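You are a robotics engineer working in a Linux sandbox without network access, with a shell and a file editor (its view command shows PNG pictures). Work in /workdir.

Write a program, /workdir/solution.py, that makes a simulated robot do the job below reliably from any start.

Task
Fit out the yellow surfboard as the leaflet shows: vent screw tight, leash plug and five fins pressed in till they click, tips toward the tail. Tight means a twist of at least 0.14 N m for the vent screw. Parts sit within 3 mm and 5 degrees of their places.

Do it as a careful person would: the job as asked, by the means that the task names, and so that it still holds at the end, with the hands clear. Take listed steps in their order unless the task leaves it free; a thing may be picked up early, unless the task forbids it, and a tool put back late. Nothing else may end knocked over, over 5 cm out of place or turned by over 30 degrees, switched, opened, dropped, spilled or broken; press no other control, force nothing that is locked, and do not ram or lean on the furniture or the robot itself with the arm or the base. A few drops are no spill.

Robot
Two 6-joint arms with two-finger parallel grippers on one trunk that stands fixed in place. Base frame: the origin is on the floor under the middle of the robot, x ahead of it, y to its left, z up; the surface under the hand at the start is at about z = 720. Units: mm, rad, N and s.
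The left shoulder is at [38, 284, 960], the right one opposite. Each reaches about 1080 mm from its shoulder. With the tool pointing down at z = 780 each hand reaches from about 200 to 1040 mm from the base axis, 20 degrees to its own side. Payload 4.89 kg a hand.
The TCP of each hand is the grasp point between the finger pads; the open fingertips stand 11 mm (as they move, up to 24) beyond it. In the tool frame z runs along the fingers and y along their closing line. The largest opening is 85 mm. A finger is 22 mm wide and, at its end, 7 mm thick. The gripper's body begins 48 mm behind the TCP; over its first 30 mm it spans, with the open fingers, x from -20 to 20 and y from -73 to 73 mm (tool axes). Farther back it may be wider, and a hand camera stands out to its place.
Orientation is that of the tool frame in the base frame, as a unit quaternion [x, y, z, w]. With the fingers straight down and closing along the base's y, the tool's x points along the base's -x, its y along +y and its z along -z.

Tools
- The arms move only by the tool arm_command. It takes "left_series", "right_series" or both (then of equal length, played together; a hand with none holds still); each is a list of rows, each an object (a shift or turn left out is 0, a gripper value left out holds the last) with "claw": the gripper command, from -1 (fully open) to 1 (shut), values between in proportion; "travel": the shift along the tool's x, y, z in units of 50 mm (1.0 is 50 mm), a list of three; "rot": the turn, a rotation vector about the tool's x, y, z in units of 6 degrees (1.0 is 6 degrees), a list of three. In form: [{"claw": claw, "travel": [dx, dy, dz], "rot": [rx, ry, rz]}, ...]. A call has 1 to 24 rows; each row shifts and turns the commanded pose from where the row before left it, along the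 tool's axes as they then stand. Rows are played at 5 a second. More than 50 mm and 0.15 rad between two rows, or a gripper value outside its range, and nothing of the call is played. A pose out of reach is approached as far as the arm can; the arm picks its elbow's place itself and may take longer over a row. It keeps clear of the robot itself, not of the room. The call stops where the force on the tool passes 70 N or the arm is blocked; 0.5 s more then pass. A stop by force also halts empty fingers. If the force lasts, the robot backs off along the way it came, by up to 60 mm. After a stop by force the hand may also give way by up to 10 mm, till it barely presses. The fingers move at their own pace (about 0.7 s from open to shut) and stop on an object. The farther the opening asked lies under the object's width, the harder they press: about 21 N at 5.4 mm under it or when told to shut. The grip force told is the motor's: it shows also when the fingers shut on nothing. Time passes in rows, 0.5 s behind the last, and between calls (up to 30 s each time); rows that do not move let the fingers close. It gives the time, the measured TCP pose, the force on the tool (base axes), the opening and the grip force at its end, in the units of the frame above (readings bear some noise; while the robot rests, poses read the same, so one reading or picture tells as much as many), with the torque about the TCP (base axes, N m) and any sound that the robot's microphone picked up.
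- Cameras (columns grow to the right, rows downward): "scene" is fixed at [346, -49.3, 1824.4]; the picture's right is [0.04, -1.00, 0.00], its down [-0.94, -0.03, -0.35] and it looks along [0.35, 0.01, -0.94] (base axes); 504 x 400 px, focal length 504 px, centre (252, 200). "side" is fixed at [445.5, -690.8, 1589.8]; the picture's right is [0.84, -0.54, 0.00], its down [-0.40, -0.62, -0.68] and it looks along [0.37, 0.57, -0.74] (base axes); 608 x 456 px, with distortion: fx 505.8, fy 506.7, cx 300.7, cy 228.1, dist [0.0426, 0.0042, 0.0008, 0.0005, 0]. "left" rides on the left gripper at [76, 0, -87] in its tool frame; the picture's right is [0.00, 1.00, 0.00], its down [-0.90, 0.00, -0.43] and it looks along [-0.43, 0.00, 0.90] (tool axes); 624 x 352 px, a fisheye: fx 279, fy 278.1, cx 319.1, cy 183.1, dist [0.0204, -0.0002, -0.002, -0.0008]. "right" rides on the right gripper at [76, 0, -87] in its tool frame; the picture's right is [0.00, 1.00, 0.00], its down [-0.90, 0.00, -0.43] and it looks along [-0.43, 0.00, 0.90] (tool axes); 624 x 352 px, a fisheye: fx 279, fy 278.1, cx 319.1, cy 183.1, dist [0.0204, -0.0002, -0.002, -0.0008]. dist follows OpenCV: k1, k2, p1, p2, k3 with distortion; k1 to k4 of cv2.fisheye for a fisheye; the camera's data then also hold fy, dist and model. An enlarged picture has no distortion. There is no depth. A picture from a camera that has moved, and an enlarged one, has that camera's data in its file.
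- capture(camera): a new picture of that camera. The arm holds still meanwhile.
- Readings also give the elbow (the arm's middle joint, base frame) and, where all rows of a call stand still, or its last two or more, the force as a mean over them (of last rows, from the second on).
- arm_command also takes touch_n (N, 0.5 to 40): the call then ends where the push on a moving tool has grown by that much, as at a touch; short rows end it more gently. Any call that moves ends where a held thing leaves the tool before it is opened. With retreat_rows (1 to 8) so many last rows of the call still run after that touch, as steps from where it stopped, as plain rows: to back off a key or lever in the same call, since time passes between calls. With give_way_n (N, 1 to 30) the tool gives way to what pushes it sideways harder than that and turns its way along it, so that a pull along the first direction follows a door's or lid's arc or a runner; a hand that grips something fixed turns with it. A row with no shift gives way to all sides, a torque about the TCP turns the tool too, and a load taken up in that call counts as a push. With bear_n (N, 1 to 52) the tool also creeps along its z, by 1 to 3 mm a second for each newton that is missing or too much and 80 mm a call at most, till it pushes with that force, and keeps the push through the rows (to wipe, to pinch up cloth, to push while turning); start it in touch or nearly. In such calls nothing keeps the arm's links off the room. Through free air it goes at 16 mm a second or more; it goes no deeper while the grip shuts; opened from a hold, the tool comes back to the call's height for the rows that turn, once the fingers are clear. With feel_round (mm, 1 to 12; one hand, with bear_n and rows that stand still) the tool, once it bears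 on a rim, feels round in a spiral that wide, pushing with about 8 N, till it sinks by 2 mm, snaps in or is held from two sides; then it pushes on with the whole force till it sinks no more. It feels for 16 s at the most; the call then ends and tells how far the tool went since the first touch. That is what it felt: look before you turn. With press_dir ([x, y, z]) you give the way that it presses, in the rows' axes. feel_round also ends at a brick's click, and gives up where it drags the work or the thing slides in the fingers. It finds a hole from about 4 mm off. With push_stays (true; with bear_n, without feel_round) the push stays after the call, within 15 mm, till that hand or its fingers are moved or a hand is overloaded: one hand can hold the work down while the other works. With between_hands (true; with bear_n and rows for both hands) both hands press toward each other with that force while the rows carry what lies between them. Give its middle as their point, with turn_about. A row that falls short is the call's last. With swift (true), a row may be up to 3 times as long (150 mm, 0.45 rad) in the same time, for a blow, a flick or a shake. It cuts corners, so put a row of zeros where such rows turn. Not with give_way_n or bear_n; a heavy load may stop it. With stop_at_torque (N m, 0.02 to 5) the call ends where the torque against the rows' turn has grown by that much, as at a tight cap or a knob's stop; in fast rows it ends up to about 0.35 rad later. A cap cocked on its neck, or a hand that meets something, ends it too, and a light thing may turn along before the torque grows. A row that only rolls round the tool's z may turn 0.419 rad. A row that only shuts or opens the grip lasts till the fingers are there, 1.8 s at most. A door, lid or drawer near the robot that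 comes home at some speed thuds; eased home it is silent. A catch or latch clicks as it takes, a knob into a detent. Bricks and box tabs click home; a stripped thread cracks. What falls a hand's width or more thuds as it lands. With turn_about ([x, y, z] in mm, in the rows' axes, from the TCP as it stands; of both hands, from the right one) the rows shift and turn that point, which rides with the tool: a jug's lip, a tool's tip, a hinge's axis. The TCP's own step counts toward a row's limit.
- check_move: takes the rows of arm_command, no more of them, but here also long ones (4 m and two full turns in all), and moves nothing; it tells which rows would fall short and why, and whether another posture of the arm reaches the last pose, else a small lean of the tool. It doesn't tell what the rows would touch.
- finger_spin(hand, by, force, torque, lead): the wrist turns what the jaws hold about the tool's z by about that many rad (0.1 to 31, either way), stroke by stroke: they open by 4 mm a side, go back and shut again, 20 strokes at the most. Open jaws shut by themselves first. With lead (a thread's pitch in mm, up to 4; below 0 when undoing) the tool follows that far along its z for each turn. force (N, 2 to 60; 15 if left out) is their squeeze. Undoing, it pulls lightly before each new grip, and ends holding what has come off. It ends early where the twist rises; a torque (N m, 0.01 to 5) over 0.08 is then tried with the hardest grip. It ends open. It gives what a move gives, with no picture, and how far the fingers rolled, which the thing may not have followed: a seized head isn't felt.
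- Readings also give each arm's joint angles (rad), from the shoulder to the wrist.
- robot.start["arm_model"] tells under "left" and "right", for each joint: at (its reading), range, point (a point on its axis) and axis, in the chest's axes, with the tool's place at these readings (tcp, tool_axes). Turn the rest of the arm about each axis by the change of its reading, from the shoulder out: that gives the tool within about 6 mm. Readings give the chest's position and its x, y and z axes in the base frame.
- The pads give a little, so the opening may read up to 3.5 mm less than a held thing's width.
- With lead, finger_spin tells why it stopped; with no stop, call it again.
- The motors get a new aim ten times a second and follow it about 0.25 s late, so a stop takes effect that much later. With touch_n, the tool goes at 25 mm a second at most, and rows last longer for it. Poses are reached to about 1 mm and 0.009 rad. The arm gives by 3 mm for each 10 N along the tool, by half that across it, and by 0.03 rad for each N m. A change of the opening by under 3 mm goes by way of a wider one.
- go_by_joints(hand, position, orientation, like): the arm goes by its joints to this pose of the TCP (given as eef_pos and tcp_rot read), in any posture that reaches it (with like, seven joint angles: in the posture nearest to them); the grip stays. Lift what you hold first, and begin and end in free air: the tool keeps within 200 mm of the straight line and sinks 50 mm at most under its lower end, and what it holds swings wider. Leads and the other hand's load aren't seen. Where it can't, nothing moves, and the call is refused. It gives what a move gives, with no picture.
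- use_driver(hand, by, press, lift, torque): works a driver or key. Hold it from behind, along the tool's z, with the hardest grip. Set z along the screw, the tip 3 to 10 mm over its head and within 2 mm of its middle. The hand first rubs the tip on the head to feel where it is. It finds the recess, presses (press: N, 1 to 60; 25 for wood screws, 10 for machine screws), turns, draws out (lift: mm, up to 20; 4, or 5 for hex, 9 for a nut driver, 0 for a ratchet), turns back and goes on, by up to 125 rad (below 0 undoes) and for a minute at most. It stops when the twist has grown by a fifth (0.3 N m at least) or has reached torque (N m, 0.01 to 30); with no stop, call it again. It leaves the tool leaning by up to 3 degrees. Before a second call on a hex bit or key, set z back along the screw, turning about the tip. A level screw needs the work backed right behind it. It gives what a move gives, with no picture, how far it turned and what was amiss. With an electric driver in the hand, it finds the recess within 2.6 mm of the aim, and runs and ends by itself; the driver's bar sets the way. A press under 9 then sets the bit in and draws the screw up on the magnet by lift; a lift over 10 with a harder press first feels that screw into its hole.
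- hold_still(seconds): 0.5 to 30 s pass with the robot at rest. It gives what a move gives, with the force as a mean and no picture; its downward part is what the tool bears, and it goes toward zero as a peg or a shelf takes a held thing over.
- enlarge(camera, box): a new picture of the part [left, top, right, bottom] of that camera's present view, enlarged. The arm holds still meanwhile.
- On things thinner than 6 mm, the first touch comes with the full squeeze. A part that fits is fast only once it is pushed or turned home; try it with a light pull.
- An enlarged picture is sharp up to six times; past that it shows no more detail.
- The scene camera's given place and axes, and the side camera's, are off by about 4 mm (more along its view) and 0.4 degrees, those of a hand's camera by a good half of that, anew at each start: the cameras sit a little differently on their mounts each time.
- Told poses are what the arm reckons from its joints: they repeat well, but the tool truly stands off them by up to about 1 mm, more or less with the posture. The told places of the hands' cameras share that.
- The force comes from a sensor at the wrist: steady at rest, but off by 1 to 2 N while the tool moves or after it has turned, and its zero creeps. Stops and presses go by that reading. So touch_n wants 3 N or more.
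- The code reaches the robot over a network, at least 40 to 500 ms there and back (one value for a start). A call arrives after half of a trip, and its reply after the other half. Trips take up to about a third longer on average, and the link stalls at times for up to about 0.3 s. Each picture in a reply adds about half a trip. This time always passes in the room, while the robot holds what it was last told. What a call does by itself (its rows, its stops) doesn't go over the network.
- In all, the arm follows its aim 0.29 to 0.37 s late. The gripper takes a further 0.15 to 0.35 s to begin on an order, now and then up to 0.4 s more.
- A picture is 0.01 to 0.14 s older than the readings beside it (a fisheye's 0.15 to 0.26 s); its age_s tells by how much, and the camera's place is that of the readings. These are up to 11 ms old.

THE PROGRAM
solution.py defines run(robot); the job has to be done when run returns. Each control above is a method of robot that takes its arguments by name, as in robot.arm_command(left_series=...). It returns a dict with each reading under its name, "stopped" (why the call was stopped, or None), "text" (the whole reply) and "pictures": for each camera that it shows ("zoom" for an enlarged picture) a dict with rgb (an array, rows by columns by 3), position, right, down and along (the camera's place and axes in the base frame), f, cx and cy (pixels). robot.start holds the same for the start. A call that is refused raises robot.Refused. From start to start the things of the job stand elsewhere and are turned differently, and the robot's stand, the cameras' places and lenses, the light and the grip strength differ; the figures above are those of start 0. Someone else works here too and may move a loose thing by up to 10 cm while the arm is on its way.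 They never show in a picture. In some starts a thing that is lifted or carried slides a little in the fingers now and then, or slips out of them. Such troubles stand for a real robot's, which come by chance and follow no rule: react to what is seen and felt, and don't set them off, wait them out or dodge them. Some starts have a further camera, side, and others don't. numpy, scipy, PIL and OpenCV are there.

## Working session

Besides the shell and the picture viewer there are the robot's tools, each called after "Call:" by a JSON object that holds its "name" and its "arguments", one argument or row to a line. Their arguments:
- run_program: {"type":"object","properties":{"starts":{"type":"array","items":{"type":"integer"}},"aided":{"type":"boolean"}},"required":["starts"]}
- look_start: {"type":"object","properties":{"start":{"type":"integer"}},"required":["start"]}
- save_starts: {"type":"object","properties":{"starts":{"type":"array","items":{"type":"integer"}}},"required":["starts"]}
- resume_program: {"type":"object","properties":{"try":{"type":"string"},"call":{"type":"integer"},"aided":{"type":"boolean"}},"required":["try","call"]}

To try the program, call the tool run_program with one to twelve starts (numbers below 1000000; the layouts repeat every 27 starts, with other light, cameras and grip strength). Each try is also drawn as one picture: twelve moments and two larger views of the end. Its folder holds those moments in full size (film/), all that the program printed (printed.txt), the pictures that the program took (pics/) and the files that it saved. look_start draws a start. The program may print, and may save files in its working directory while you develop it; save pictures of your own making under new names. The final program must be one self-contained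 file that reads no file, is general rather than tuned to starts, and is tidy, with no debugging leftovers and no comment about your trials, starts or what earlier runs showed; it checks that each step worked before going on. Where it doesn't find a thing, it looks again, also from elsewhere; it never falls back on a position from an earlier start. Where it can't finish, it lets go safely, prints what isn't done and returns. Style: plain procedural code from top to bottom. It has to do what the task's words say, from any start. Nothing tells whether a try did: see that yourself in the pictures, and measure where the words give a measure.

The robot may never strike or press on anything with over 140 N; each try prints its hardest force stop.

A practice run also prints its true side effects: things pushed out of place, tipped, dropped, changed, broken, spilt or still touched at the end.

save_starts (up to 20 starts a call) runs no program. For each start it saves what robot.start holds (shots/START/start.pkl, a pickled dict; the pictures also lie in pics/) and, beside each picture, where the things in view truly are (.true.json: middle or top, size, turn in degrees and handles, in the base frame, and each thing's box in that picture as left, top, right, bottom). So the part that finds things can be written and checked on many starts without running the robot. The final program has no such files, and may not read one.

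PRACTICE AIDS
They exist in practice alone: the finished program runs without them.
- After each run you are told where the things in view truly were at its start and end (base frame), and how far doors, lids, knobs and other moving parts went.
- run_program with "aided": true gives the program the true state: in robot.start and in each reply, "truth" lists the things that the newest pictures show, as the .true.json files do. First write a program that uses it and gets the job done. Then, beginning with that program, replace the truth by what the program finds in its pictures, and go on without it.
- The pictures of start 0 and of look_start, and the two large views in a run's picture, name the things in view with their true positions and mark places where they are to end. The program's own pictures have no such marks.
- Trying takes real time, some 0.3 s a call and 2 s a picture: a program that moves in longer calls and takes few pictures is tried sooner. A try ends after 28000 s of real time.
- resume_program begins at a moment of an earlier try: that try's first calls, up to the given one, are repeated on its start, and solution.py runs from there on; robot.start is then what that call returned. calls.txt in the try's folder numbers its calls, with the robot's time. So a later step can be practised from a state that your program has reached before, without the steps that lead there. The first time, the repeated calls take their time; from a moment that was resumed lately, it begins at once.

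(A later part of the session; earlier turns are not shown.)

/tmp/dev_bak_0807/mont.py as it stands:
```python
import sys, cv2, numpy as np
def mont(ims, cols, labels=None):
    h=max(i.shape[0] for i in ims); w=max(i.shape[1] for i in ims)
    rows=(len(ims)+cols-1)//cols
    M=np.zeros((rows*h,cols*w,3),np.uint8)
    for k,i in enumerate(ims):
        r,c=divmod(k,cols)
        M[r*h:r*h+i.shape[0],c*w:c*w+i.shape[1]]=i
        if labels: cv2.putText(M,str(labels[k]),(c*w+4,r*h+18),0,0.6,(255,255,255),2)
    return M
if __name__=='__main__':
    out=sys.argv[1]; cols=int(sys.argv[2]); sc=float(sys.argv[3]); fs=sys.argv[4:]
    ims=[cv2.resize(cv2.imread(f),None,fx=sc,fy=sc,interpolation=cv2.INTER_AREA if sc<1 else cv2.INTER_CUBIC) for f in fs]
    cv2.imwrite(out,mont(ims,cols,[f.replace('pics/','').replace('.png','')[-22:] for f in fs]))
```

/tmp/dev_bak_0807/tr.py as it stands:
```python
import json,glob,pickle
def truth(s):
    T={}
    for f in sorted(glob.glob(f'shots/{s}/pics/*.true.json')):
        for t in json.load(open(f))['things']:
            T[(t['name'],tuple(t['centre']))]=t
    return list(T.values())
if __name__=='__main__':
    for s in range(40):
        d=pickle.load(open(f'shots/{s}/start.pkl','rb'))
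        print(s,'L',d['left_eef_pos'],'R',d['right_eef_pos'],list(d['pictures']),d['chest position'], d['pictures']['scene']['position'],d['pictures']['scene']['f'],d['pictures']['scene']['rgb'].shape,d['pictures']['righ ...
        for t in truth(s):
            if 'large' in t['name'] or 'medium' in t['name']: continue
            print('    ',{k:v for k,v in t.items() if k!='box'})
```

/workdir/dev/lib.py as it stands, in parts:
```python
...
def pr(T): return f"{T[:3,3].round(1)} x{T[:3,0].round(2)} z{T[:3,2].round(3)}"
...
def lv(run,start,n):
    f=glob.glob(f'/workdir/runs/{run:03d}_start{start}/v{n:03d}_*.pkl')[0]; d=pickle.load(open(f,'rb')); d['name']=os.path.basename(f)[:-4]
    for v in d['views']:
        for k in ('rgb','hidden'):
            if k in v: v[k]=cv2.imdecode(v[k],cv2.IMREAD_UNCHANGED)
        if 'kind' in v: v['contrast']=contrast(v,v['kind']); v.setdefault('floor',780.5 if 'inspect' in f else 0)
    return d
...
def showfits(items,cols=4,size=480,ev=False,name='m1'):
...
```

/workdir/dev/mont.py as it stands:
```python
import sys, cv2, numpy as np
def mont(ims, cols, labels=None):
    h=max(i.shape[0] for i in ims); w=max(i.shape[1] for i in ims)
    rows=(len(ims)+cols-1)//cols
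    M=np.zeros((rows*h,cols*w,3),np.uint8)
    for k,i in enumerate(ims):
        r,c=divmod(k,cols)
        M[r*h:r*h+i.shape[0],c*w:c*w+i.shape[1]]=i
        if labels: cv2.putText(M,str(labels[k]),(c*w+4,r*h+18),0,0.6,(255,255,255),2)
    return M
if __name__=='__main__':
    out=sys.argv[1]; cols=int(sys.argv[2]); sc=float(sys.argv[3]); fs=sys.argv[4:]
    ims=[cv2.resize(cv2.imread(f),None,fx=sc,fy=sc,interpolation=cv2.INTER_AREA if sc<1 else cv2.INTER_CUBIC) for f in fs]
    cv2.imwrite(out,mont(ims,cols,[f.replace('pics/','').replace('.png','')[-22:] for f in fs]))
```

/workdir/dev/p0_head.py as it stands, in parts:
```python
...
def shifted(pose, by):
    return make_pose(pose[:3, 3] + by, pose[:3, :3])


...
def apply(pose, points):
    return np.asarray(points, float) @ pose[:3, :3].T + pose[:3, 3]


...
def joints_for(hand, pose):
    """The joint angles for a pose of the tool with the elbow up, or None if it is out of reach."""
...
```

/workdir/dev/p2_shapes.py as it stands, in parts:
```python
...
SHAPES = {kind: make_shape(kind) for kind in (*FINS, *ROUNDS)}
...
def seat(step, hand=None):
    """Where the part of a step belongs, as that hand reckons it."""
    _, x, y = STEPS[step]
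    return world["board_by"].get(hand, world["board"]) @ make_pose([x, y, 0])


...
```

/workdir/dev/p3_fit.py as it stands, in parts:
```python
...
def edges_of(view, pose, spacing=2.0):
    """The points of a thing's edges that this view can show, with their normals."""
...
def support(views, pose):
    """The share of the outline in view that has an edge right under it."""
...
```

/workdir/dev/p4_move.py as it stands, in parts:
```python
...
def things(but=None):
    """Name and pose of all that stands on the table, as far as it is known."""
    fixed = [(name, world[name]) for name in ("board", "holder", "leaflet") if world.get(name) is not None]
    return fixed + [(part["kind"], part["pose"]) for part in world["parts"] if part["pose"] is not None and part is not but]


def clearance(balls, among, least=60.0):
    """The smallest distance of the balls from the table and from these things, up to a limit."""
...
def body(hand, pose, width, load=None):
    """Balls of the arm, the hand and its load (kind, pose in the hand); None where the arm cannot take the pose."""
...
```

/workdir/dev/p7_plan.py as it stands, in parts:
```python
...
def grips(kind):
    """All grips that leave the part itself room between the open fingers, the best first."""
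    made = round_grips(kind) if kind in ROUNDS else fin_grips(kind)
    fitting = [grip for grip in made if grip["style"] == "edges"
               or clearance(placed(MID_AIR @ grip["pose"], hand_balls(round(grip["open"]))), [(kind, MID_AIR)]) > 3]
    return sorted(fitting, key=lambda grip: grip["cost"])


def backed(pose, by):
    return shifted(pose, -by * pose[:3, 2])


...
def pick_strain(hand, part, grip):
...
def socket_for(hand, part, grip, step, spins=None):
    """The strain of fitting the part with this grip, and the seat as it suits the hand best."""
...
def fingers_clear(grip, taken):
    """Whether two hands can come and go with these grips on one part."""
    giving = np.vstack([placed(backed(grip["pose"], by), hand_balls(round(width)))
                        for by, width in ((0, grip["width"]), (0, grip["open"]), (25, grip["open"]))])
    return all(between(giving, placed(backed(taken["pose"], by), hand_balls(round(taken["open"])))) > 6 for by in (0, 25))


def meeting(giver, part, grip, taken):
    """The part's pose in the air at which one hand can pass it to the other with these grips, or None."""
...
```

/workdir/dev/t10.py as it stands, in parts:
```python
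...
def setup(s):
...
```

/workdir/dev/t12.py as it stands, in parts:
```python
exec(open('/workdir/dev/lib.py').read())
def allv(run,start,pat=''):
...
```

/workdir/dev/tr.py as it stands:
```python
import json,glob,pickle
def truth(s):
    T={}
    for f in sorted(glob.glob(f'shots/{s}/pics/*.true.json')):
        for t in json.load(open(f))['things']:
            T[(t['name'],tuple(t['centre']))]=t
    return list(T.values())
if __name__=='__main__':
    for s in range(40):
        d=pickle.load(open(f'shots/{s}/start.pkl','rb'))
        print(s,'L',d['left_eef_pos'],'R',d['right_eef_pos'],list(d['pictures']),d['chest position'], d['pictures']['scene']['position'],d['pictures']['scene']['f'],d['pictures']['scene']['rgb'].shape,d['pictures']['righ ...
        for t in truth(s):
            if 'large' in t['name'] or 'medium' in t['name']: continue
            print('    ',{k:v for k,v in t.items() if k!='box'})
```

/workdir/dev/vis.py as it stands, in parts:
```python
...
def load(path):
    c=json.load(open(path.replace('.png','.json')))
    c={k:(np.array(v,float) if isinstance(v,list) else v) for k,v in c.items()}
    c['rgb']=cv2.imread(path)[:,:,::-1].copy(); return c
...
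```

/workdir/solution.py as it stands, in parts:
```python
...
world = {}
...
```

```bash
cd /workdir/runs && grep -n "step 5" 020_start7/printed.txt | head -1; awk '/step 5/{f=1} f' 020_start7/printed.txt | grep -v "^ *$" | cut -c1-210 | head -60; echo; awk '/step 5/{f=1} /step 6/{f=0} f' 020_start6/printed.txt | grep -v "^ *$" | cut -c1-210 | head -40
```

```text
113:[451s #150] -- step 5 large fin real 723s
[451s #150] -- step 5 large fin real 723s
[451s #150] grip large fin right faces cost 3.4 tilt 45 at [29.3, 0.0, 85.4] 127.5s
[486s #152]   confirm v026_confirm share 0.74 [-0.3, 1.4, 0.5]  TRUE [([878.0, -126.0, 786.0], -90.0, 0)]
[489s #154]    move right 6   F[-0.0, -0.0, -0.0] gap 20.0 0.0N clicks 4 
[493s #156]    move right 15   F[0.0, 0.0, -1.0] gap 4.3 31.3N clicks 4 
[493s #156]   holds right  F[0.0, 0.0, -1.0] gap 4.3 31.3N clicks 4
[493s #156] -- step 5 large fin real 898s
[493s #156] hand_over right large fin
[499s #158]   watch from [-258.0, -1.0, 93.0] 0.5s
[499s #160]   fit v027_sight share 0.88 [801.4, 79.6, 869.5] yaw-89 tilt0.5 vs guess [0.8, -2.8, 0.8] [-0.3, -0.3, 0.7] 0.1s  TRUE [([801.0, 75.0, 914.0], -90.0, 0)]
[513s #164]   confirm v028_confirm share 0.85 [-0.9, -0.4, 0.6]  TRUE [([715.0, 73.0, 980.0], -66.0, 22)]
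[517s #166]    move left 6   F[0.0, 0.0, -0.0] gap 20.4 0.0N clicks 4 
[518s #167]   holds left  F[0.0, 0.0, 0.0] gap 7.1 34.7N clicks 4
[522s #169] -- step 5 large fin real 953s
[522s #169] hand_over left large fin
[538s #173]   watch from [-263.0, 1.0, 94.0] 0.7s
[538s #175]   fit v029_sight share 0.84 [798.1, 56.5, 918.7] yaw-89 tilt127.1 vs guess [-1.2, -1.1, 0.1] [0.2, -0.6, -0.5] 0.1s  TRUE [([799.0, 88.0, 888.0], -89.0, 127)]
[547s #178]   confirm v030_confirm share 0.85 [1.0, -0.0, -0.1]  TRUE [([800.0, 89.0, 887.0], -90.0, 128)]
[551s #180]    move right 6   F[-0.0, 0.0, -0.0] gap 19.6 0.0N clicks 4 
[552s #181]   holds right  F[-0.0, 0.0, -1.0] gap 6.4 33.9N clicks 4
[555s #183] -- step 5 large fin real 1005s
[555s #183] hand_over right large fin
[567s #186]   watch from [-244.0, 86.0, 93.0] 0.5s
[567s #188]   fit v031_sight share 0.90 [800.1, 57.3, 920.1] yaw-88 tilt127.9 vs guess [-0.7, -0.7, 1.7] [-0.3, -0.4, 0.9] 0.1s  TRUE [([801.0, 89.0, 888.0], -90.0, 128)]
[578s #192]   confirm v032_confirm share 0.88 [0.5, -0.8, 0.6]  TRUE [([801.0, 94.0, 891.0], -93.0, 105)]
[582s #194]    move left 6   F[0.0, 0.0, -0.0] gap 19.6 0.1N clicks 4 
[583s #195]   holds left  F[1.0, 0.0, -0.0] gap 6.9 34.8N clicks 4
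[587s #197] -- step 5 large fin real 1055s
[587s #197] hand_over left large fin
[600s #200]   watch from [-248.0, -90.0, 95.0] 0.6s
[600s #202]   fit v033_sight share 0.85 [800.1, 81.6, 940.0] yaw-89 tilt0.9 vs guess [0.2, -0.0, 0.4] [0.4, -1.5, 0.9] 0.1s  TRUE [([800.0, 75.0, 985.0], -90.0, 1)]
[609s #205]   confirm v034_confirm share 0.62 [0.7, 0.7, 0.2]  TRUE [([800.0, 75.0, 985.0], -90.0, 1)]
[613s #207]    move right 6   F[-0.0, 0.0, 0.0] gap 20.0 0.1N clicks 4 
[614s #208]   holds right  F[-3.0, 0.0, 0.0] gap 7.1 34.4N clicks 4
[617s #210] -- step 5 large fin real 1112s
[617s #210] hand_over right large fin
[628s #213]   watch from [-243.0, 87.0, 93.0] 0.6s
[628s #215]   fit v035_sight share 0.52 [799.8, 78.9, 940.7] yaw-90 tilt0.8 vs guess [0.2, -2.4, 1.4] [-0.1, 0.1, 0.2] 0.1s  TRUE [([800.0, 74.0, 984.0], -90.0, 1)]
[628s #215]   fit v036_sight share 0.76 [799.6, 71.3, 955.5] yaw-90 tilt11.8 vs guess [0.1, -10.0, 16.3] [11.7, 1.0, 0.0] 0.5s  TRUE [([800.0, 74.0, 984.0], -90.0, 1)]
[638s #218]   confirm v037_confirm share 0.31 [-0.1, -0.0, 0.0]  TRUE [([799.0, 91.0, 968.0], -89.0, 6)]
large fin: the large fin is not where it was seen; trying anew
[638s #218] -- step 5 large fin real 1153s
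[638s #218] hand_over right large fin
[649s #221]   watch from [-200.0, 165.0, 92.0] 0.5s
[649s #223]   fit v038_sight share 0.76 [797.7, 84.3, 939.2] yaw-90 tilt6.4 vs guess [-1.9, -0.4, -0.8] [-0.2, 1.1, -0.7] 0.1s  TRUE [([799.0, 91.0, 968.0], -89.0, 6)]
[654s #226]   confirm v039_confirm share 0.28 [0.2, 0.5, -1.1]  TRUE [([801.0, 92.0, 969.0], -89.0, 6)]
large fin: the large fin is not where it was seen; trying anew
[654s #226] -- step 5 large fin real 1182s
[654s #226] hand_over right large fin
[666s #229]   watch from [-258.0, -2.0, 93.0] 0.5s
[666s #231]   fit v040_sight share 0.78 [798.4, 84.8, 941.2] yaw-90 tilt7.6 vs guess [-0.9, -0.4, 1.3] [1.6, 0.9, -0.7] 0.1s  TRUE [([800.0, 92.0, 969.0], -89.0, 6)]
[675s #234]   confirm v041_confirm share 0.35 [0.5, -0.2, 0.4]  TRUE [([801.0, 93.0, 967.0], -87.0, 7)]
large fin: the large fin is not where it was seen; trying anew
[675s #234] -- step 5 large fin real 1211s
[675s #234] hand_over right large fin
[686s #237]   watch from [-244.0, 86.0, 92.0] 0.5s
[686s #239]   fit v042_sight share 0.80 [798.9, 84.4, 940.0] yaw-89 tilt5.6 vs guess [-0.2, -0.7, -0.3] [-1.2, 0.3, -0.3] 0.1s  TRUE [([801.0, 92.0, 968.0], -87.0, 7)]
[693s #242]   confirm v043_confirm share 0.27 [0.8, 0.0, -0.0]  TRUE [([800.0, 93.0, 968.0], -87.0, 7)]
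large fin: the large fin is not where it was seen; trying anew
[True, True, True, True, True, False, False]

[477s #159] -- step 5 large fin real 757s
[477s #159] grip large fin left faces cost 1.1 tilt 45 at [2.8, 0.0, 45.7] 2.0s
[494s #163]   confirm v028_confirm share 0.87 [-0.8, 0.1, 0.1]  TRUE [([882.0, -122.0, 786.0], -97.0, 0)]
[498s #165]    move left 6   F[0.0, 0.0, 2.0] gap 20.0 0.0N clicks 4 
[501s #167]    move left 15   F[-0.0, -1.0, -1.0] gap 5.6 40.1N clicks 4 
[501s #167]   holds left  F[-0.0, -1.0, -1.0] gap 5.6 40.1N clicks 4
[501s #167] -- step 5 large fin real 786s
[501s #167] insert left large fin
[515s #170]   watch from [-238.0, -85.0, 116.0] 0.6s
[515s #172]   reg [('l', [-0.1, -0.3], 0.96), ('r', [2.0, -1.5], 0.95)]
[515s #172]   fit v029_sight share 0.70 [873.0, 316.9, 814.6] yaw-90 tilt0.9 vs guess [-0.2, -1.9, -1.0] [0.2, -1.1, 0.1] 0.1s  TRUE [([874.0, 312.0, 858.0], -90.0, 0)]
[518s #175]   reg [('l', [-0.6, -0.5], 0.92), ('r', [1.9, -1.5], 0.94)]
[518s #175]   fit v030_sight share 0.77 [873.5, 318.6, 806.6] yaw-91 tilt0.4 vs guess [0.2, 0.2, -0.1] [-0.2, -0.6, -0.4] 0.1s  TRUE [([875.0, 315.0, 851.0], -90.0, 1)]
[520s #176]   lined up left off [0.7, -0.6, 16.6] F[-0.0, -0.0, -1.0] gap 5.6 39.7N clicks 4
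[524s #177]    move left 4 STOP off [0.3, 0.2, -0.6] F[-2.0, 1.0, -1.0] gap 5.6 40.3N clicks 5 ['heard: snap']
[528s #182]   reg [('l', [-0.3, -0.2], 0.98), ('r', [2.1, -1.7], 0.88)]
[528s #182]   fit v031_withdraw share 0.79 [873.9, 318.3, 781.4] yaw-90 tilt0.7 vs guess [-0.1, -0.2, -1.2] [-0.7, 0.0, 0.2] 0.3s  TRUE [([875.0, 315.0, 826.0], -90.0, 0)]
[528s #182] -- step 5 large fin real 848s
[528s #182] == FITTED 5
```

```bash
cd /workdir/dev && python3 - <<'EOF'
exec(open('/workdir/dev/lib.py').read())
showfits([(20,7,35),(20,7,36),(20,7,33),(20,6,29)],4,420)
for it in [(20,7,35),(20,7,36),(20,7,33),(20,6,29)]:
    d=lv(*it); print([(round(support([v],d['result'][1]),2),len(edges_of(v,d['result'][1])[0])) for v in d['views']])
print([len(grips(k)) for k in SHAPES])
EOF
```

```text
[(np.float64(0.93), 156), (np.float64(0.24), 229)]
[(np.float64(0.4), 113), (np.float64(0.91), 261)]
[(np.float64(0.7), 46), (np.float64(0.87), 161)]
[(np.float64(0.7), 178), (np.float64(0.69), 201)]
[1717, 1267, 1093, 1056, 1056]
```

View /workdir/dev/m1.png

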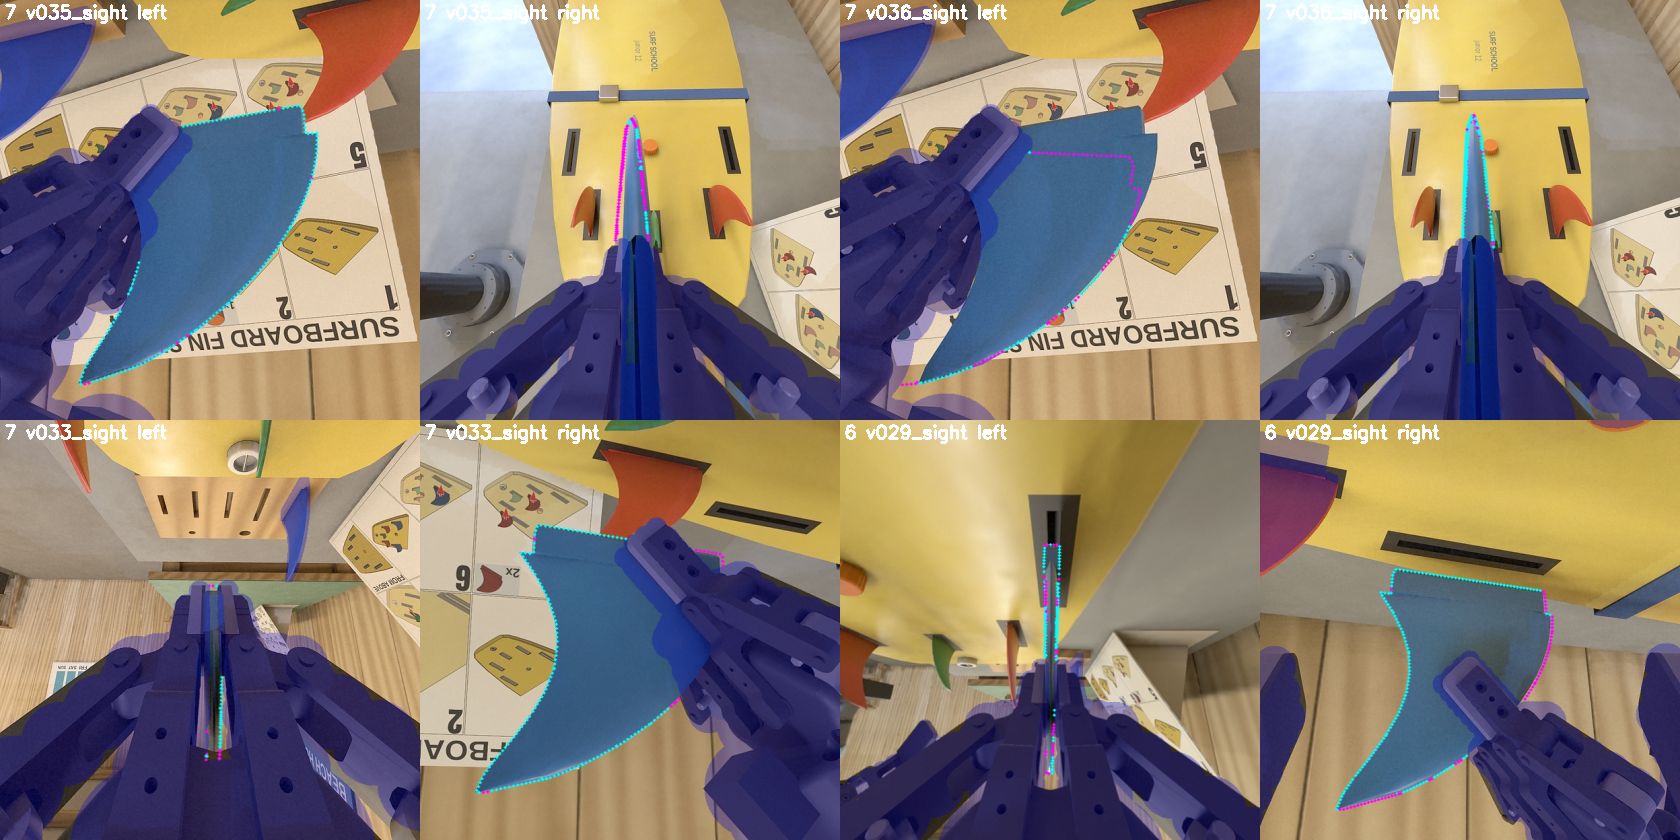

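```bash
cd /workdir/dev && cat > t14.py <<'EOF'
exec(open('/workdir/dev/t10.py').read().split("if __name__")[0])
def gd(g):
    p=apply(g['pose'],12*Z); a=g['pose'][:3,2]
    return f"({p[0]:.0f},{p[2]:.0f}) lean{np.degrees(np.arctan2(-a[0],-a[2])):.0f} cam{'+' if g['pose'][1,1]>0 else '-'} c{g['cost']:.1f}"
for s in (7,6):
    setup(s)
    for k,p in enumerate(world['parts'][:5]): p.update(pose=seat(k),slot=None,fitted=True)
    part=world['parts'][5]; G=grips('large fin'); t=time.time()
    print(s,pr(part['pose']),pr(seat(5)))
    P=[(g['cost']+c,g) for g in G for c in [pick_strain('right',part,g)] if c<np.inf]; print(len(P),time.time()-t)
    F=[(g['cost']+c,g) for g in G for c in [socket_for('left',part,g,5)[0]] if c<np.inf]; print(len(F),time.time()-t)
    from collections import Counter
    print(sorted(Counter(gd(g).split(' ',1)[1].rsplit(' ',1)[0] for c,g in P).items())); print(sorted(Counter(gd(g).split(' ',1)[1].rsplit(' ',1)[0] for c,g in F).items()))
    pairs=sorted(product(P,F),key=lambda p:p[0][0]+p[1][0]); n=0
    for k,((c,g),(c2,g2)) in enumerate(pairs):
        if fingers_clear(g,g2):
            t1=time.time(); m=meeting('right',part,g,g2); print(k,round(c+c2,1),gd(g),'->',gd(g2),m is not None,round(time.time()-t1,1),round(time.time()-t)); n+=1
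            if n>8: break
EOF
OMP_NUM_THREADS=1 python3 t14.py
```

```text
7 [ 878. -121.  742.] x[ 0. -1.  0.] z[0. 0. 1.] [975. 270. 782.] x[ 0. -1.  0.] z[0. 0. 1.]
143 1.729764461517334
2 2.0231456756591797
[('lean-15 cam+', 17), ('lean-15 cam-', 17), ('lean0 cam+', 18), ('lean0 cam-', 18), ('lean15 cam+', 13), ('lean15 cam-', 12), ('lean30 cam+', 8), ('lean30 cam-', 9), ('lean45 cam+', 8), ('lean45 cam-', 8), ('lean60 cam+', 8), ('lean60 cam-', 7)]
[('lean-45 cam+', 1), ('lean-45 cam-', 1)]
212 6.8 (29,85) lean45 cam+ c3.4 -> (29,32) lean-45 cam+ c2.6 True 0.0 2
213 6.8 (29,85) lean45 cam+ c3.4 -> (29,32) lean-45 cam- c2.6 True 0.0 2
214 6.8 (29,85) lean45 cam- c3.4 -> (29,32) lean-45 cam+ c2.6 True 0.0 2
215 6.8 (29,85) lean45 cam- c3.4 -> (29,32) lean-45 cam- c2.6 True 0.0 2
218 6.9 (43,85) lean0 cam- c3.5 -> (29,32) lean-45 cam+ c2.6 True 0.0 2
238 7.1 (43,85) lean15 cam+ c3.6 -> (29,32) lean-45 cam+ c2.6 True 0.0 2
240 7.1 (43,85) lean15 cam- c3.6 -> (29,32) lean-45 cam+ c2.6 True 0.0 2
246 7.2 (43,72) lean15 cam+ c3.5 -> (29,32) lean-45 cam+ c2.6 True 0.0 2
248 7.2 (43,72) lean15 cam- c3.5 -> (29,32) lean-45 cam+ c2.6 True 0.0 2
6 [ 884.1 -135.9  742. ] x[-0.21 -0.98  0.  ] z[0. 0. 1.] [875. 320. 782.] x[ 0. -1.  0.] z[0. 0. 1.]
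125 1.4425508975982666
280 3.0533607006073
[('lean-15 cam+', 8), ('lean-15 cam-', 8), ('lean0 cam+', 18), ('lean0 cam-', 18), ('lean15 cam+', 13), ('lean15 cam-', 12), ('lean30 cam+', 8), ('lean30 cam-', 9), ('lean45 cam+', 8), ('lean45 cam-', 8), ('lean60 cam+', 8), ('lean60 cam-', 7)]
[('lean-15 cam+', 23), ('lean-15 cam-', 23), ('lean-30 cam+', 24), ('lean-30 cam-', 24), ('lean-45 cam+', 24), ('lean-45 cam-', 24), ('lean-60 cam+', 10), ('lean-60 cam-', 23), ('lean0 cam+', 21), ('lean0 cam-', 21), ('lean15 cam+', 16), ('lean15 cam-', 15), ('lean30 cam+', 10), ('lean30 cam-', 11), ('lean45 cam-', 11)]
1763 2.9 (3,72) lean15 cam- c1.7 -> (3,19) lean-60 cam- c1.0 True 0.0 4
1896 2.9 (3,72) lean30 cam+ c1.8 -> (3,32) lean-60 cam- c1.1 True 0.0 4
1897 2.9 (3,72) lean30 cam- c1.8 -> (3,32) lean-60 cam- c1.1 True 0.0 4
2240 3.0 (3,72) lean30 cam+ c1.8 -> (3,19) lean-60 cam- c1.0 True 0.0 4
2241 3.0 (3,72) lean30 cam- c1.8 -> (3,19) lean-60 cam- c1.0 True 0.0 4
2258 3.0 (16,72) lean15 cam+ c2.1 -> (3,32) lean-45 cam+ c0.9 True 0.0 4
2260 3.0 (16,72) lean15 cam- c2.1 -> (3,32) lean-45 cam+ c0.9 True 0.0 4
2391 3.0 (3,59) lean15 cam- c1.2 -> (-10,19) lean-60 cam- c1.7 True 0.0 4
3010 3.2 (16,72) lean30 cam+ c2.2 -> (3,32) lean-45 cam+ c0.9 True 0.0 4
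```

```bash
cd /workdir/dev && cat > t15.py <<'EOF'
exec(open('/workdir/dev/t14.py').read().split("for s in")[0])
out=[]
for s in range(27):
    setup(s); out.append(f"{s}:{world['board'][0,3]:.0f},{world['board'][1,3]:.0f}")
print(' '.join(out))
setup(7)
for k,p in enumerate(world['parts'][:5]): p.update(pose=seat(k),slot=None,fitted=True)
part=world['parts'][5]; print(pr(world['leaflet']))
for g in grips('large fin'):
    p=apply(g['pose'],12*Z)
    if abs(p[0]-3)<2 and abs(p[2]-32)<2 and g['pose'][2,2]<-.3 and g['pose'][1,1]>0:
        T=seat(5)@g['pose']; r=[]
        for P in (T,backed(T,50),shifted(T,34*Z)):
            q=joints_for('left',P); b=body('left',P,20)
            r.append('noIK' if q is None else f"e{q[2]:.2f} "+('self' if b is None else str(min((round(clearance(b,[t])),t[0]) for t in things(but=part)))))
        print(gd(g),r)
EOF
OMP_NUM_THREADS=1 python3 t15.py
```

```text
0:780,-18 1:780,82 2:780,32 3:780,82 4:780,32 5:730,132 6:730,82 7:830,32 8:780,32 9:830,-18 10:730,32 11:780,32 12:780,-68 13:780,-18 14:780,32 15:730,82 16:730,82 17:780,32 18:780,32 19:780,-18 20:830,-18 21:780,-68 22:780,132 23:780,82 24:780,82 25:780,82 26:730,82
[1030.  -70.  720.] x[0.99 0.16 0.  ] z[0. 0. 1.]
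(3,32) lean0 cam+ c0.6 ['noIK', 'noIK', 'noIK']
(3,32) lean-15 cam+ c0.7 ['noIK', 'noIK', 'noIK']
(3,32) lean-30 cam+ c0.7 ["e0.27 (18, 'board')", 'noIK', 'noIK']
(3,32) lean-45 cam+ c0.9 ["e0.29 (17, 'board')", 'noIK', "e0.23 (51, 'board')"]
(3,32) lean-60 cam+ c1.1 ['noIK', 'noIK', 'noIK']
(3,32) lean60 cam+ c1.8 ['noIK', 'noIK', 'noIK']
```

```bash
cd /workdir/runs && for d in 020_start*; do echo -n "$d "; grep -h "  board" $d/printed.txt | cut -d' ' -f5-12 | tr '\n' ' '; echo; done; cd /workdir; python3 - <<'EOF'
import pickle
for s in (0,7,27,34,9,36):
    d=pickle.load(open(f'/workdir/shots/{s}/start.pkl','rb')); print(s,d['chest position'],d['left_eef_pos'],d['right_eef_pos'],list(d['pictures']))
EOF
```

```text
020_start0 board [779.0, -18.0, 783.0] yaw-90 tilt0.0 mount [-2.83, board [778.3, -17.4, 781.9] yaw-90 tilt0.0 mount [0.7, 
020_start10 board [730.4, 32.7, 783.9] yaw-90 tilt0.0 mount [1.04, board [729.8, 31.8, 781.3] yaw-90 tilt0.0 mount [1.69, 
020_start12 board [779.8, -68.8, 782.0] yaw-90 tilt0.0 mount [1.27, board [779.8, -68.5, 781.3] yaw-90 tilt0.0 mount [0.5, 
020_start15 board [730.4, 81.9, 782.8] yaw-90 tilt0.0 mount [0.72, board [730.1, 80.7, 782.4] yaw-90 tilt0.0 mount [-0.91, 
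020_start18 board [780.3, 31.2, 780.8] yaw-90 tilt0.0 mount [-1.35, board [779.6, 31.0, 781.5] yaw-90 tilt0.0 mount [0.35, 
020_start19 board [779.6, -16.8, 782.7] yaw-90 tilt0.0 mount [0.68, board [780.0, -18.5, 782.0] yaw-90 tilt0.0 mount [2.39, 
020_start20 board [830.8, -16.9, 782.0] yaw-90 tilt0.0 mount [-0.9, board [830.3, -18.5, 781.2] yaw-90 tilt0.0 mount [-0.98, 
020_start21 board [779.7, -69.0, 782.7] yaw-90 tilt0.0 mount [1.53, board [779.7, -68.0, 781.4] yaw-90 tilt0.0 mount [0.36, 
020_start25 board [778.6, 81.8, 782.4] yaw-90 tilt0.0 mount [3.48, board [780.0, 82.5, 782.6] yaw-90 tilt0.0 mount [2.0, 
020_start6 board [727.8, 81.2, 782.5] yaw-90 tilt0.0 mount [1.02, board [729.5, 82.6, 782.8] yaw-90 tilt0.0 mount [1.0, 
020_start7 board [828.5, 31.7, 782.3] yaw-90 tilt0.0 mount [-1.44, board [829.9, 32.0, 780.3] yaw-90 tilt0.0 mount [0.66, 
020_start9 board [829.7, -18.0, 784.7] yaw-90 tilt0.0 mount [-1.39, board [830.6, -17.8, 782.8] yaw-90 tilt0.0 mount [-0.68, 
0 [-0.1, 0.1, 959.9] [656.1, 187.1, 1033.0] [537.6, -350.9, 1029.6] ['scene', 'right', 'left', 'side']
7 [-0.0, -0.1, 960.1] [622.6, 224.2, 1000.0] [693.5, -313.9, 1007.3] ['scene', 'right', 'left', 'side']
27 [-0.2, 0.0, 960.0] [546.5, 124.1, 1062.7] [713.5, -328.4, 1026.6] ['scene', 'right', 'left', 'side']
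34 [-0.0, -0.0, 959.9] [577.7, 191.7, 1096.6] [553.5, -258.6, 1003.2] ['scene', 'right', 'left', 'side']
9 [0.3, 0.1, 960.1] [589.2, 163.1, 1092.0] [569.0, -328.7, 1057.4] ['scene', 'right', 'left', 'side']
36 [0.0, 0.0, 960.1] [549.8, 108.5, 998.9] [631.1, -363.7, 1088.3] ['scene', 'right', 'left', 'side']
```

```bash
cd /workdir/runs && awk '/step 1/{f=1} f' 020_start20/printed.txt | grep -v "^ *$" | cut -c1-210 | head -14; grep -v "^ *$" 020_start15/printed.txt | cut -c1-200 | head -30;  grep -v "^ *$" 020_start12/printed.txt | cut -c1-200 | head -12
```

```text
[260s #49] -- step 1 leash plug real 432s
[272s #54]   fit v007_measure share 0.87 [835.4, -81.3, 735.3] yaw76 tilt90.1 vs guess [-0.4, 0.8, -0.7] [0.1, -0.0, 0.7] 0.3s  TRUE [([833.0, -82.0, 736.0], -14.0, 90)]
[272s #54]   fit v008_measure share 0.90 [835.4, -81.3, 735.3] yaw83 tilt90.7 vs guess [0.4, 3.7, 2.3] [80.2, 62.5, -79.3] 0.4s  TRUE [([833.0, -82.0, 736.0], -14.0, 90)]
leash plug: no hand can get at the leash plug; trying anew
[272s #54] -- step 1 leash plug real 454s
[282s #58]   fit v009_measure share 0.65 [835.2, -81.0, 736.0] yaw28 tilt90.0 vs guess [1.3, 1.8, -0.0] [0.0, -0.0, 0.8] 0.3s  TRUE [([833.0, -82.0, 736.0], -14.0, 90)]
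[282s #58]   fit v010_measure share 0.70 [835.2, -81.1, 735.8] yaw76 tilt90.7 vs guess [-0.1, 0.2, 0.5] [0.5, -0.1, 0.5] 0.3s  TRUE [([833.0, -82.0, 736.0], -14.0, 90)]
leash plug: no hand can get at the leash plug; trying anew
[282s #58] -- step 1 leash plug real 473s
[291s #62]   fit v011_measure share 0.62 [834.7, -81.1, 738.7] yaw77 tilt90.1 vs guess [-0.5, -0.1, 2.7] [0.1, -0.0, 0.8] 0.4s  TRUE [([833.0, -82.0, 736.0], -14.0, 90)]
[291s #62]   fit v012_measure share 0.62 [834.7, -81.2, 738.1] yaw76 tilt92.1 vs guess [-0.5, -0.2, 2.1] [2.0, -0.5, -0.2] 0.4s  TRUE [([833.0, -82.0, 736.0], -14.0, 90)]
leash plug: no hand can get at the leash plug; trying anew
[291s #62] -- step 1 leash plug real 490s
[300s #66]   fit v013_measure share 0.73 [834.2, -81.1, 737.6] yaw81 tilt90.1 vs guess [-0.6, 1.5, 1.6] [0.1, -0.0, 0.7] 0.4s  TRUE [([833.0, -82.0, 736.0], -14.0, 90)]
[6s #3] survey ['[730.0, 80.0, 782.0] yaw-90 tilt0.0', '[755.0, -75.0, 742.0] yaw-94 tilt0.0', '[970.0, -70.0, 720.0] yaw9 tilt0.0'] ['[930.0, -170.0, 731.0] yaw0 tilt0.0', '[655.0, 10.0, 755.0] yaw0 
[29s #11]   board [730.4, 81.9, 782.8] yaw-90 tilt0.0 mount [0.72, -0.2, -3.01, -0.07, -0.15, 0.13] share 0.94 4
[52s #21]   board [730.1, 80.7, 782.4] yaw-90 tilt0.0 mount [-0.91, -0.41, 0.71, 0.01, -0.04, -0.01] share 0.97 4
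[52s #21] -- step 0 vent screw real 115s
[61s #25]   fit v001_measure share 0.96 [937.4, -171.0, 734.0] yaw-171 tilt179.9 vs guess [1.4, 0.5, -0.0] [-0.0, 0.0, 8.9] 0.3s  TRUE [([938.0, -170.0, 732.0], 158.0, 180)]
[61s #25]   fit v002_measure share 0.95 [937.7, -170.8, 733.8] yaw180 tilt177.5 vs guess [7.7, -0.8, 2.8] [-0.0, -178.2, 2.6] 0.3s  TRUE [([938.0, -170.0, 732.0], 158.0, 180)]
[61s #25] grip vent screw right lean 180 1 4 cost 1.2 tilt 0 at [0.0, 0.0, -0.5] 1.9s
[72s #28]   confirm v003_confirm share 0.92 [0.3, -0.3, 0.0]  TRUE [([938.0, -170.0, 732.0], 158.0, 180)]
[76s #30]    move right 6   F[0.0, 0.0, -0.0] gap 39.1 0.2N clicks 0 
[80s #32]    move right 15   F[-0.0, -0.0, -1.0] gap 27.6 20.8N clicks 0 
[80s #32]   holds right  F[-0.0, -0.0, -1.0] gap 27.6 20.8N clicks 0
[80s #32] -- step 0 vent screw real 165s
[80s #32] hand_over right vent screw
[96s #35]   watch from [-217.0, -0.0, 181.0] 0.7s
[96s #37]   fit v004_sight share 0.92 [700.0, 126.8, 970.9] yaw-27 tilt90.3 vs guess [0.7, 0.2, 0.1] [-0.1, 0.0, -2.2] 0.0s  TRUE [([700.0, 128.0, 971.0], 154.0, 90)]
[106s #40]   confirm v005_confirm share 0.76 [-0.3, -0.1, 0.3]  TRUE [([699.0, 129.0, 971.0], 155.0, 91)]
[110s #42]    move left 6   F[0.0, -0.0, 0.0] gap 43.2 0.2N clicks 0 
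[113s #43]   holds left  F[-2.0, 1.0, 0.0] gap 27.1 20.8N clicks 0
[116s #45] -- step 0 vent screw real 232s
[116s #45] insert left vent screw
[119s #46]    move left  STOP  F[-1.0, 0.0, 0.0] gap 0.0 16.6N clicks 0 ['heard: thud', 'stopped in row 11 (left hand): the held thing left the tool; the commanded pose is now the measured one']
vent screw: the vent screw left the fingers; trying anew
[119s #46] -- step 0 vent screw real 237s
[139s #54]   fit v006_measure share 0.88 [649.2, -3.4, 757.0] yaw-91 tilt90.0 vs guess [0.6, 0.1, 1.3] [-0.0, -0.0, -3.4] 0.2s  TRUE [([647.0, -5.0, 755.0], -63.0, 90)]
[139s #54]   fit v007_measure share 0.88 [649.2, -3.4, 757.2] yaw-152 tilt89.8 vs guess [0.6, 0.1, 1.5] [-0.1, 0.1, -3.5] 0.2s  TRUE [([647.0, -5.0, 755.0], -63.0, 90)]
vent screw: no hand can get at the vent screw; trying anew
[139s #54] -- step 0 vent screw real 273s
[148s #58]   fit v008_measure share 0.94 [649.2, -3.9, 755.8] yaw28 tilt90.1 vs guess [0.1, 0.9, 0.1] [0.0, -0.1, -3.7] 0.2s  TRUE [([647.0, -5.0, 755.0], -63.0, 90)]
[148s #58]   fit v009_measure share 0.93 [649.4, -3.7, 755.6] yaw29 tilt91.3 vs guess [0.2, -0.3, -1.4] [0.6, -1.1, 0.6] 0.3s  TRUE [([647.0, -5.0, 755.0], -63.0, 90)]
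vent screw: no hand can get at the vent screw; trying anew
[6s #3] survey ['[785.0, -65.0, 782.0] yaw-90 tilt0.0', '[750.0, -285.0, 742.0] yaw-75 tilt0.0', '[1000.0, -270.0, 720.0] yaw9 tilt0.0'] ['[775.0, -120.0, 731.0] yaw0 tilt0.0', '[920.0, -255.0, 733.0]
[28s #11]   board [779.8, -68.8, 782.0] yaw-90 tilt0.0 mount [1.27, 0.86, -3.12, 0.01, 0.01, 0.34] share 0.93 4
[50s #20]   board [779.8, -68.5, 781.3] yaw-90 tilt0.0 mount [0.5, 0.13, 4.48, -0.04, 0.02, -0.12] share 0.93 4
[50s #20] -- step 0 vent screw real 85s
[56s #24]   fit v001_measure share 0.86 [771.5, -119.0, 734.2] yaw-150 tilt48.0 vs guess [5.5, 4.0, 3.2] [61.5, 16.8, -138.2] 0.3s  TRUE [([768.0, -121.0, 732.0], 70.0, 0)]
[56s #24]   fit v002_measure share 0.83 [767.0, -121.5, 731.7] yaw0 tilt2.1 vs guess [-8.0, -1.5, 0.7] [0.9, 1.9, 0.0] 0.3s  TRUE [([768.0, -121.0, 732.0], 70.0, 0)]
[56s #24] grip vent screw left axial cost 0.3 tilt 48 at [0.0, 0.0, 14.7] 0.6s
[71s #28]   confirm v003_confirm share 0.65 [0.9, 0.3, 0.5]  TRUE [([768.0, -121.0, 732.0], 70.0, 0)]
[75s #30]    move left 6   F[-0.0, 0.0, -0.0] gap 35.1 0.0N clicks 0 
[78s #32]    move left 15   F[0.0, 0.0, -1.0] gap 28.9 39.5N clicks 0 
[78s #32]   holds left  F[0.0, 0.0, -1.0] gap 28.9 39.5N clicks 0
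[78s #32] -- step 0 vent screw real 122s
```

```bash
cd /workdir/dev && python3 - <<'EOF'
exec(open('/workdir/dev/lib.py').read())
showfits([(20,20,7),(20,15,8),(20,12,1),(20,12,2)],4,420)
EOF
```

```text
(no output)
```

View /workdir/dev/m1.png

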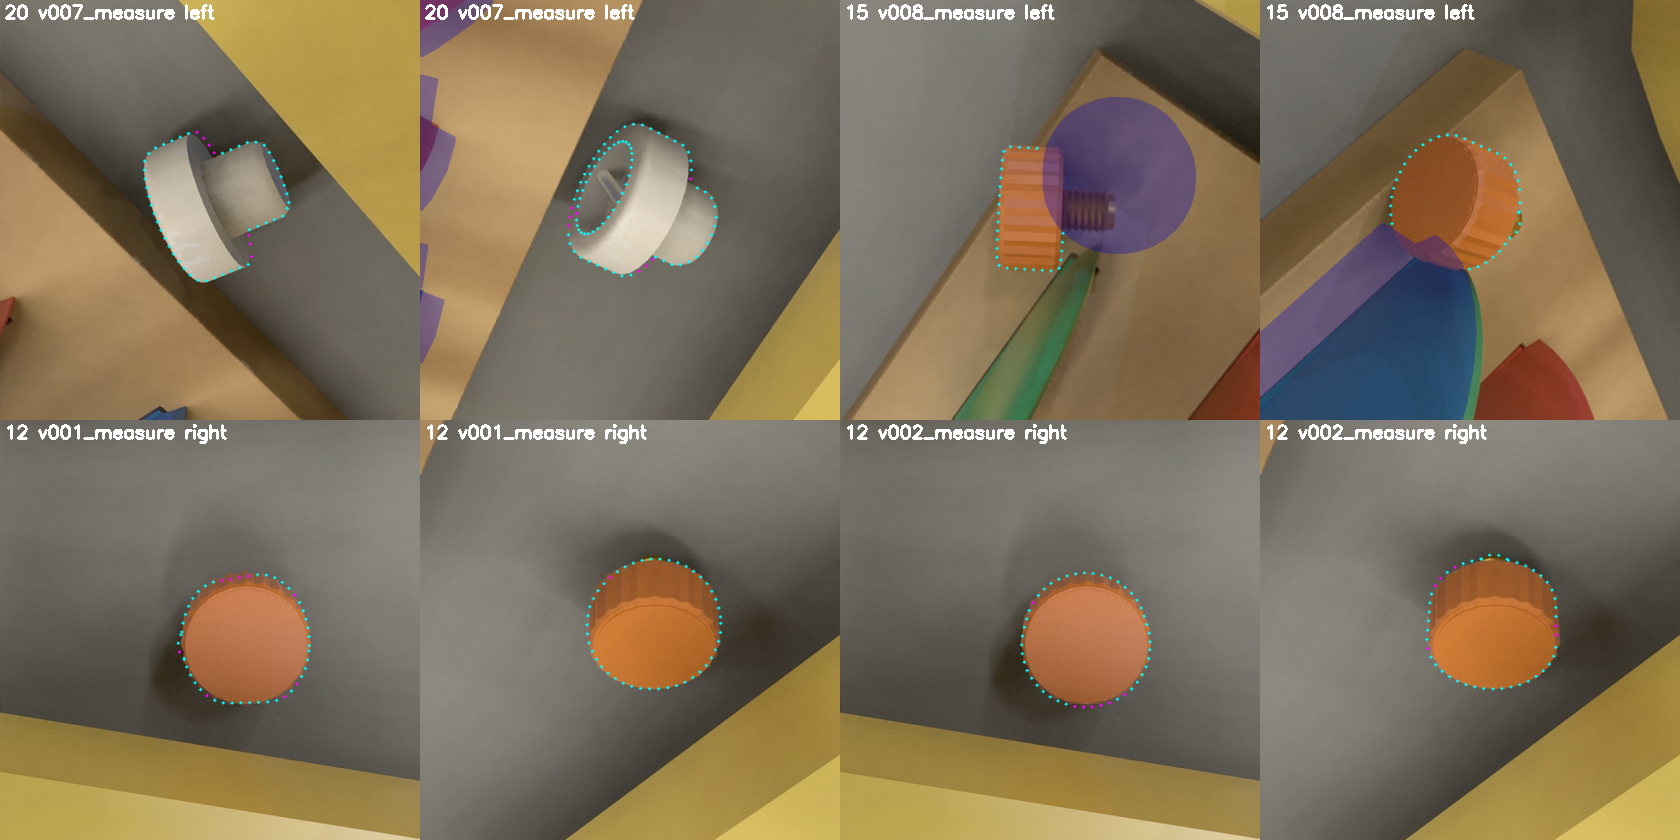

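```bash
cd /workdir/dev && python3 - <<'EOF'
exec(open('/workdir/dev/lib.py').read())
showfits([(20,20,10),(20,20,11),(20,20,13),(20,25,7)],4,400)
EOF
grep -h "measure" /workdir/runs/020_start*/printed.txt | awk '{print $6}' | sort | tr '\n' ' '
```

```text
0.08 0.09 0.20 0.21 0.31 0.35 0.36 0.38 0.40 0.40 0.41 0.41 0.62 0.62 0.65 0.70 0.73 0.73 0.74 0.75 0.76 0.79 0.83 0.83 0.83 0.85 0.85 0.86 0.86 0.86 0.87 0.88 0.88 0.90 0.90 0.91 0.91 0.91 0.92 0.92 0.92 0.93 0.93 0.93 0.93 0.93 0.94 0.94 0.94 0.94 0.94 0.94 0.95 0.95 0.95 0.95 0.95 0.96 0.96 0.96 0.96 0.96 0.96 0.96 0.96 0.96 0.96 0.96 0.96 0.96 0.96 0.96 0.97 0.97 0.97 0.97 0.97 0.98 0.98 0.98 0.98 0.98 F[-1.0, F[0.0, STOP STOP STOP STOP STOP STOP STOP 
```

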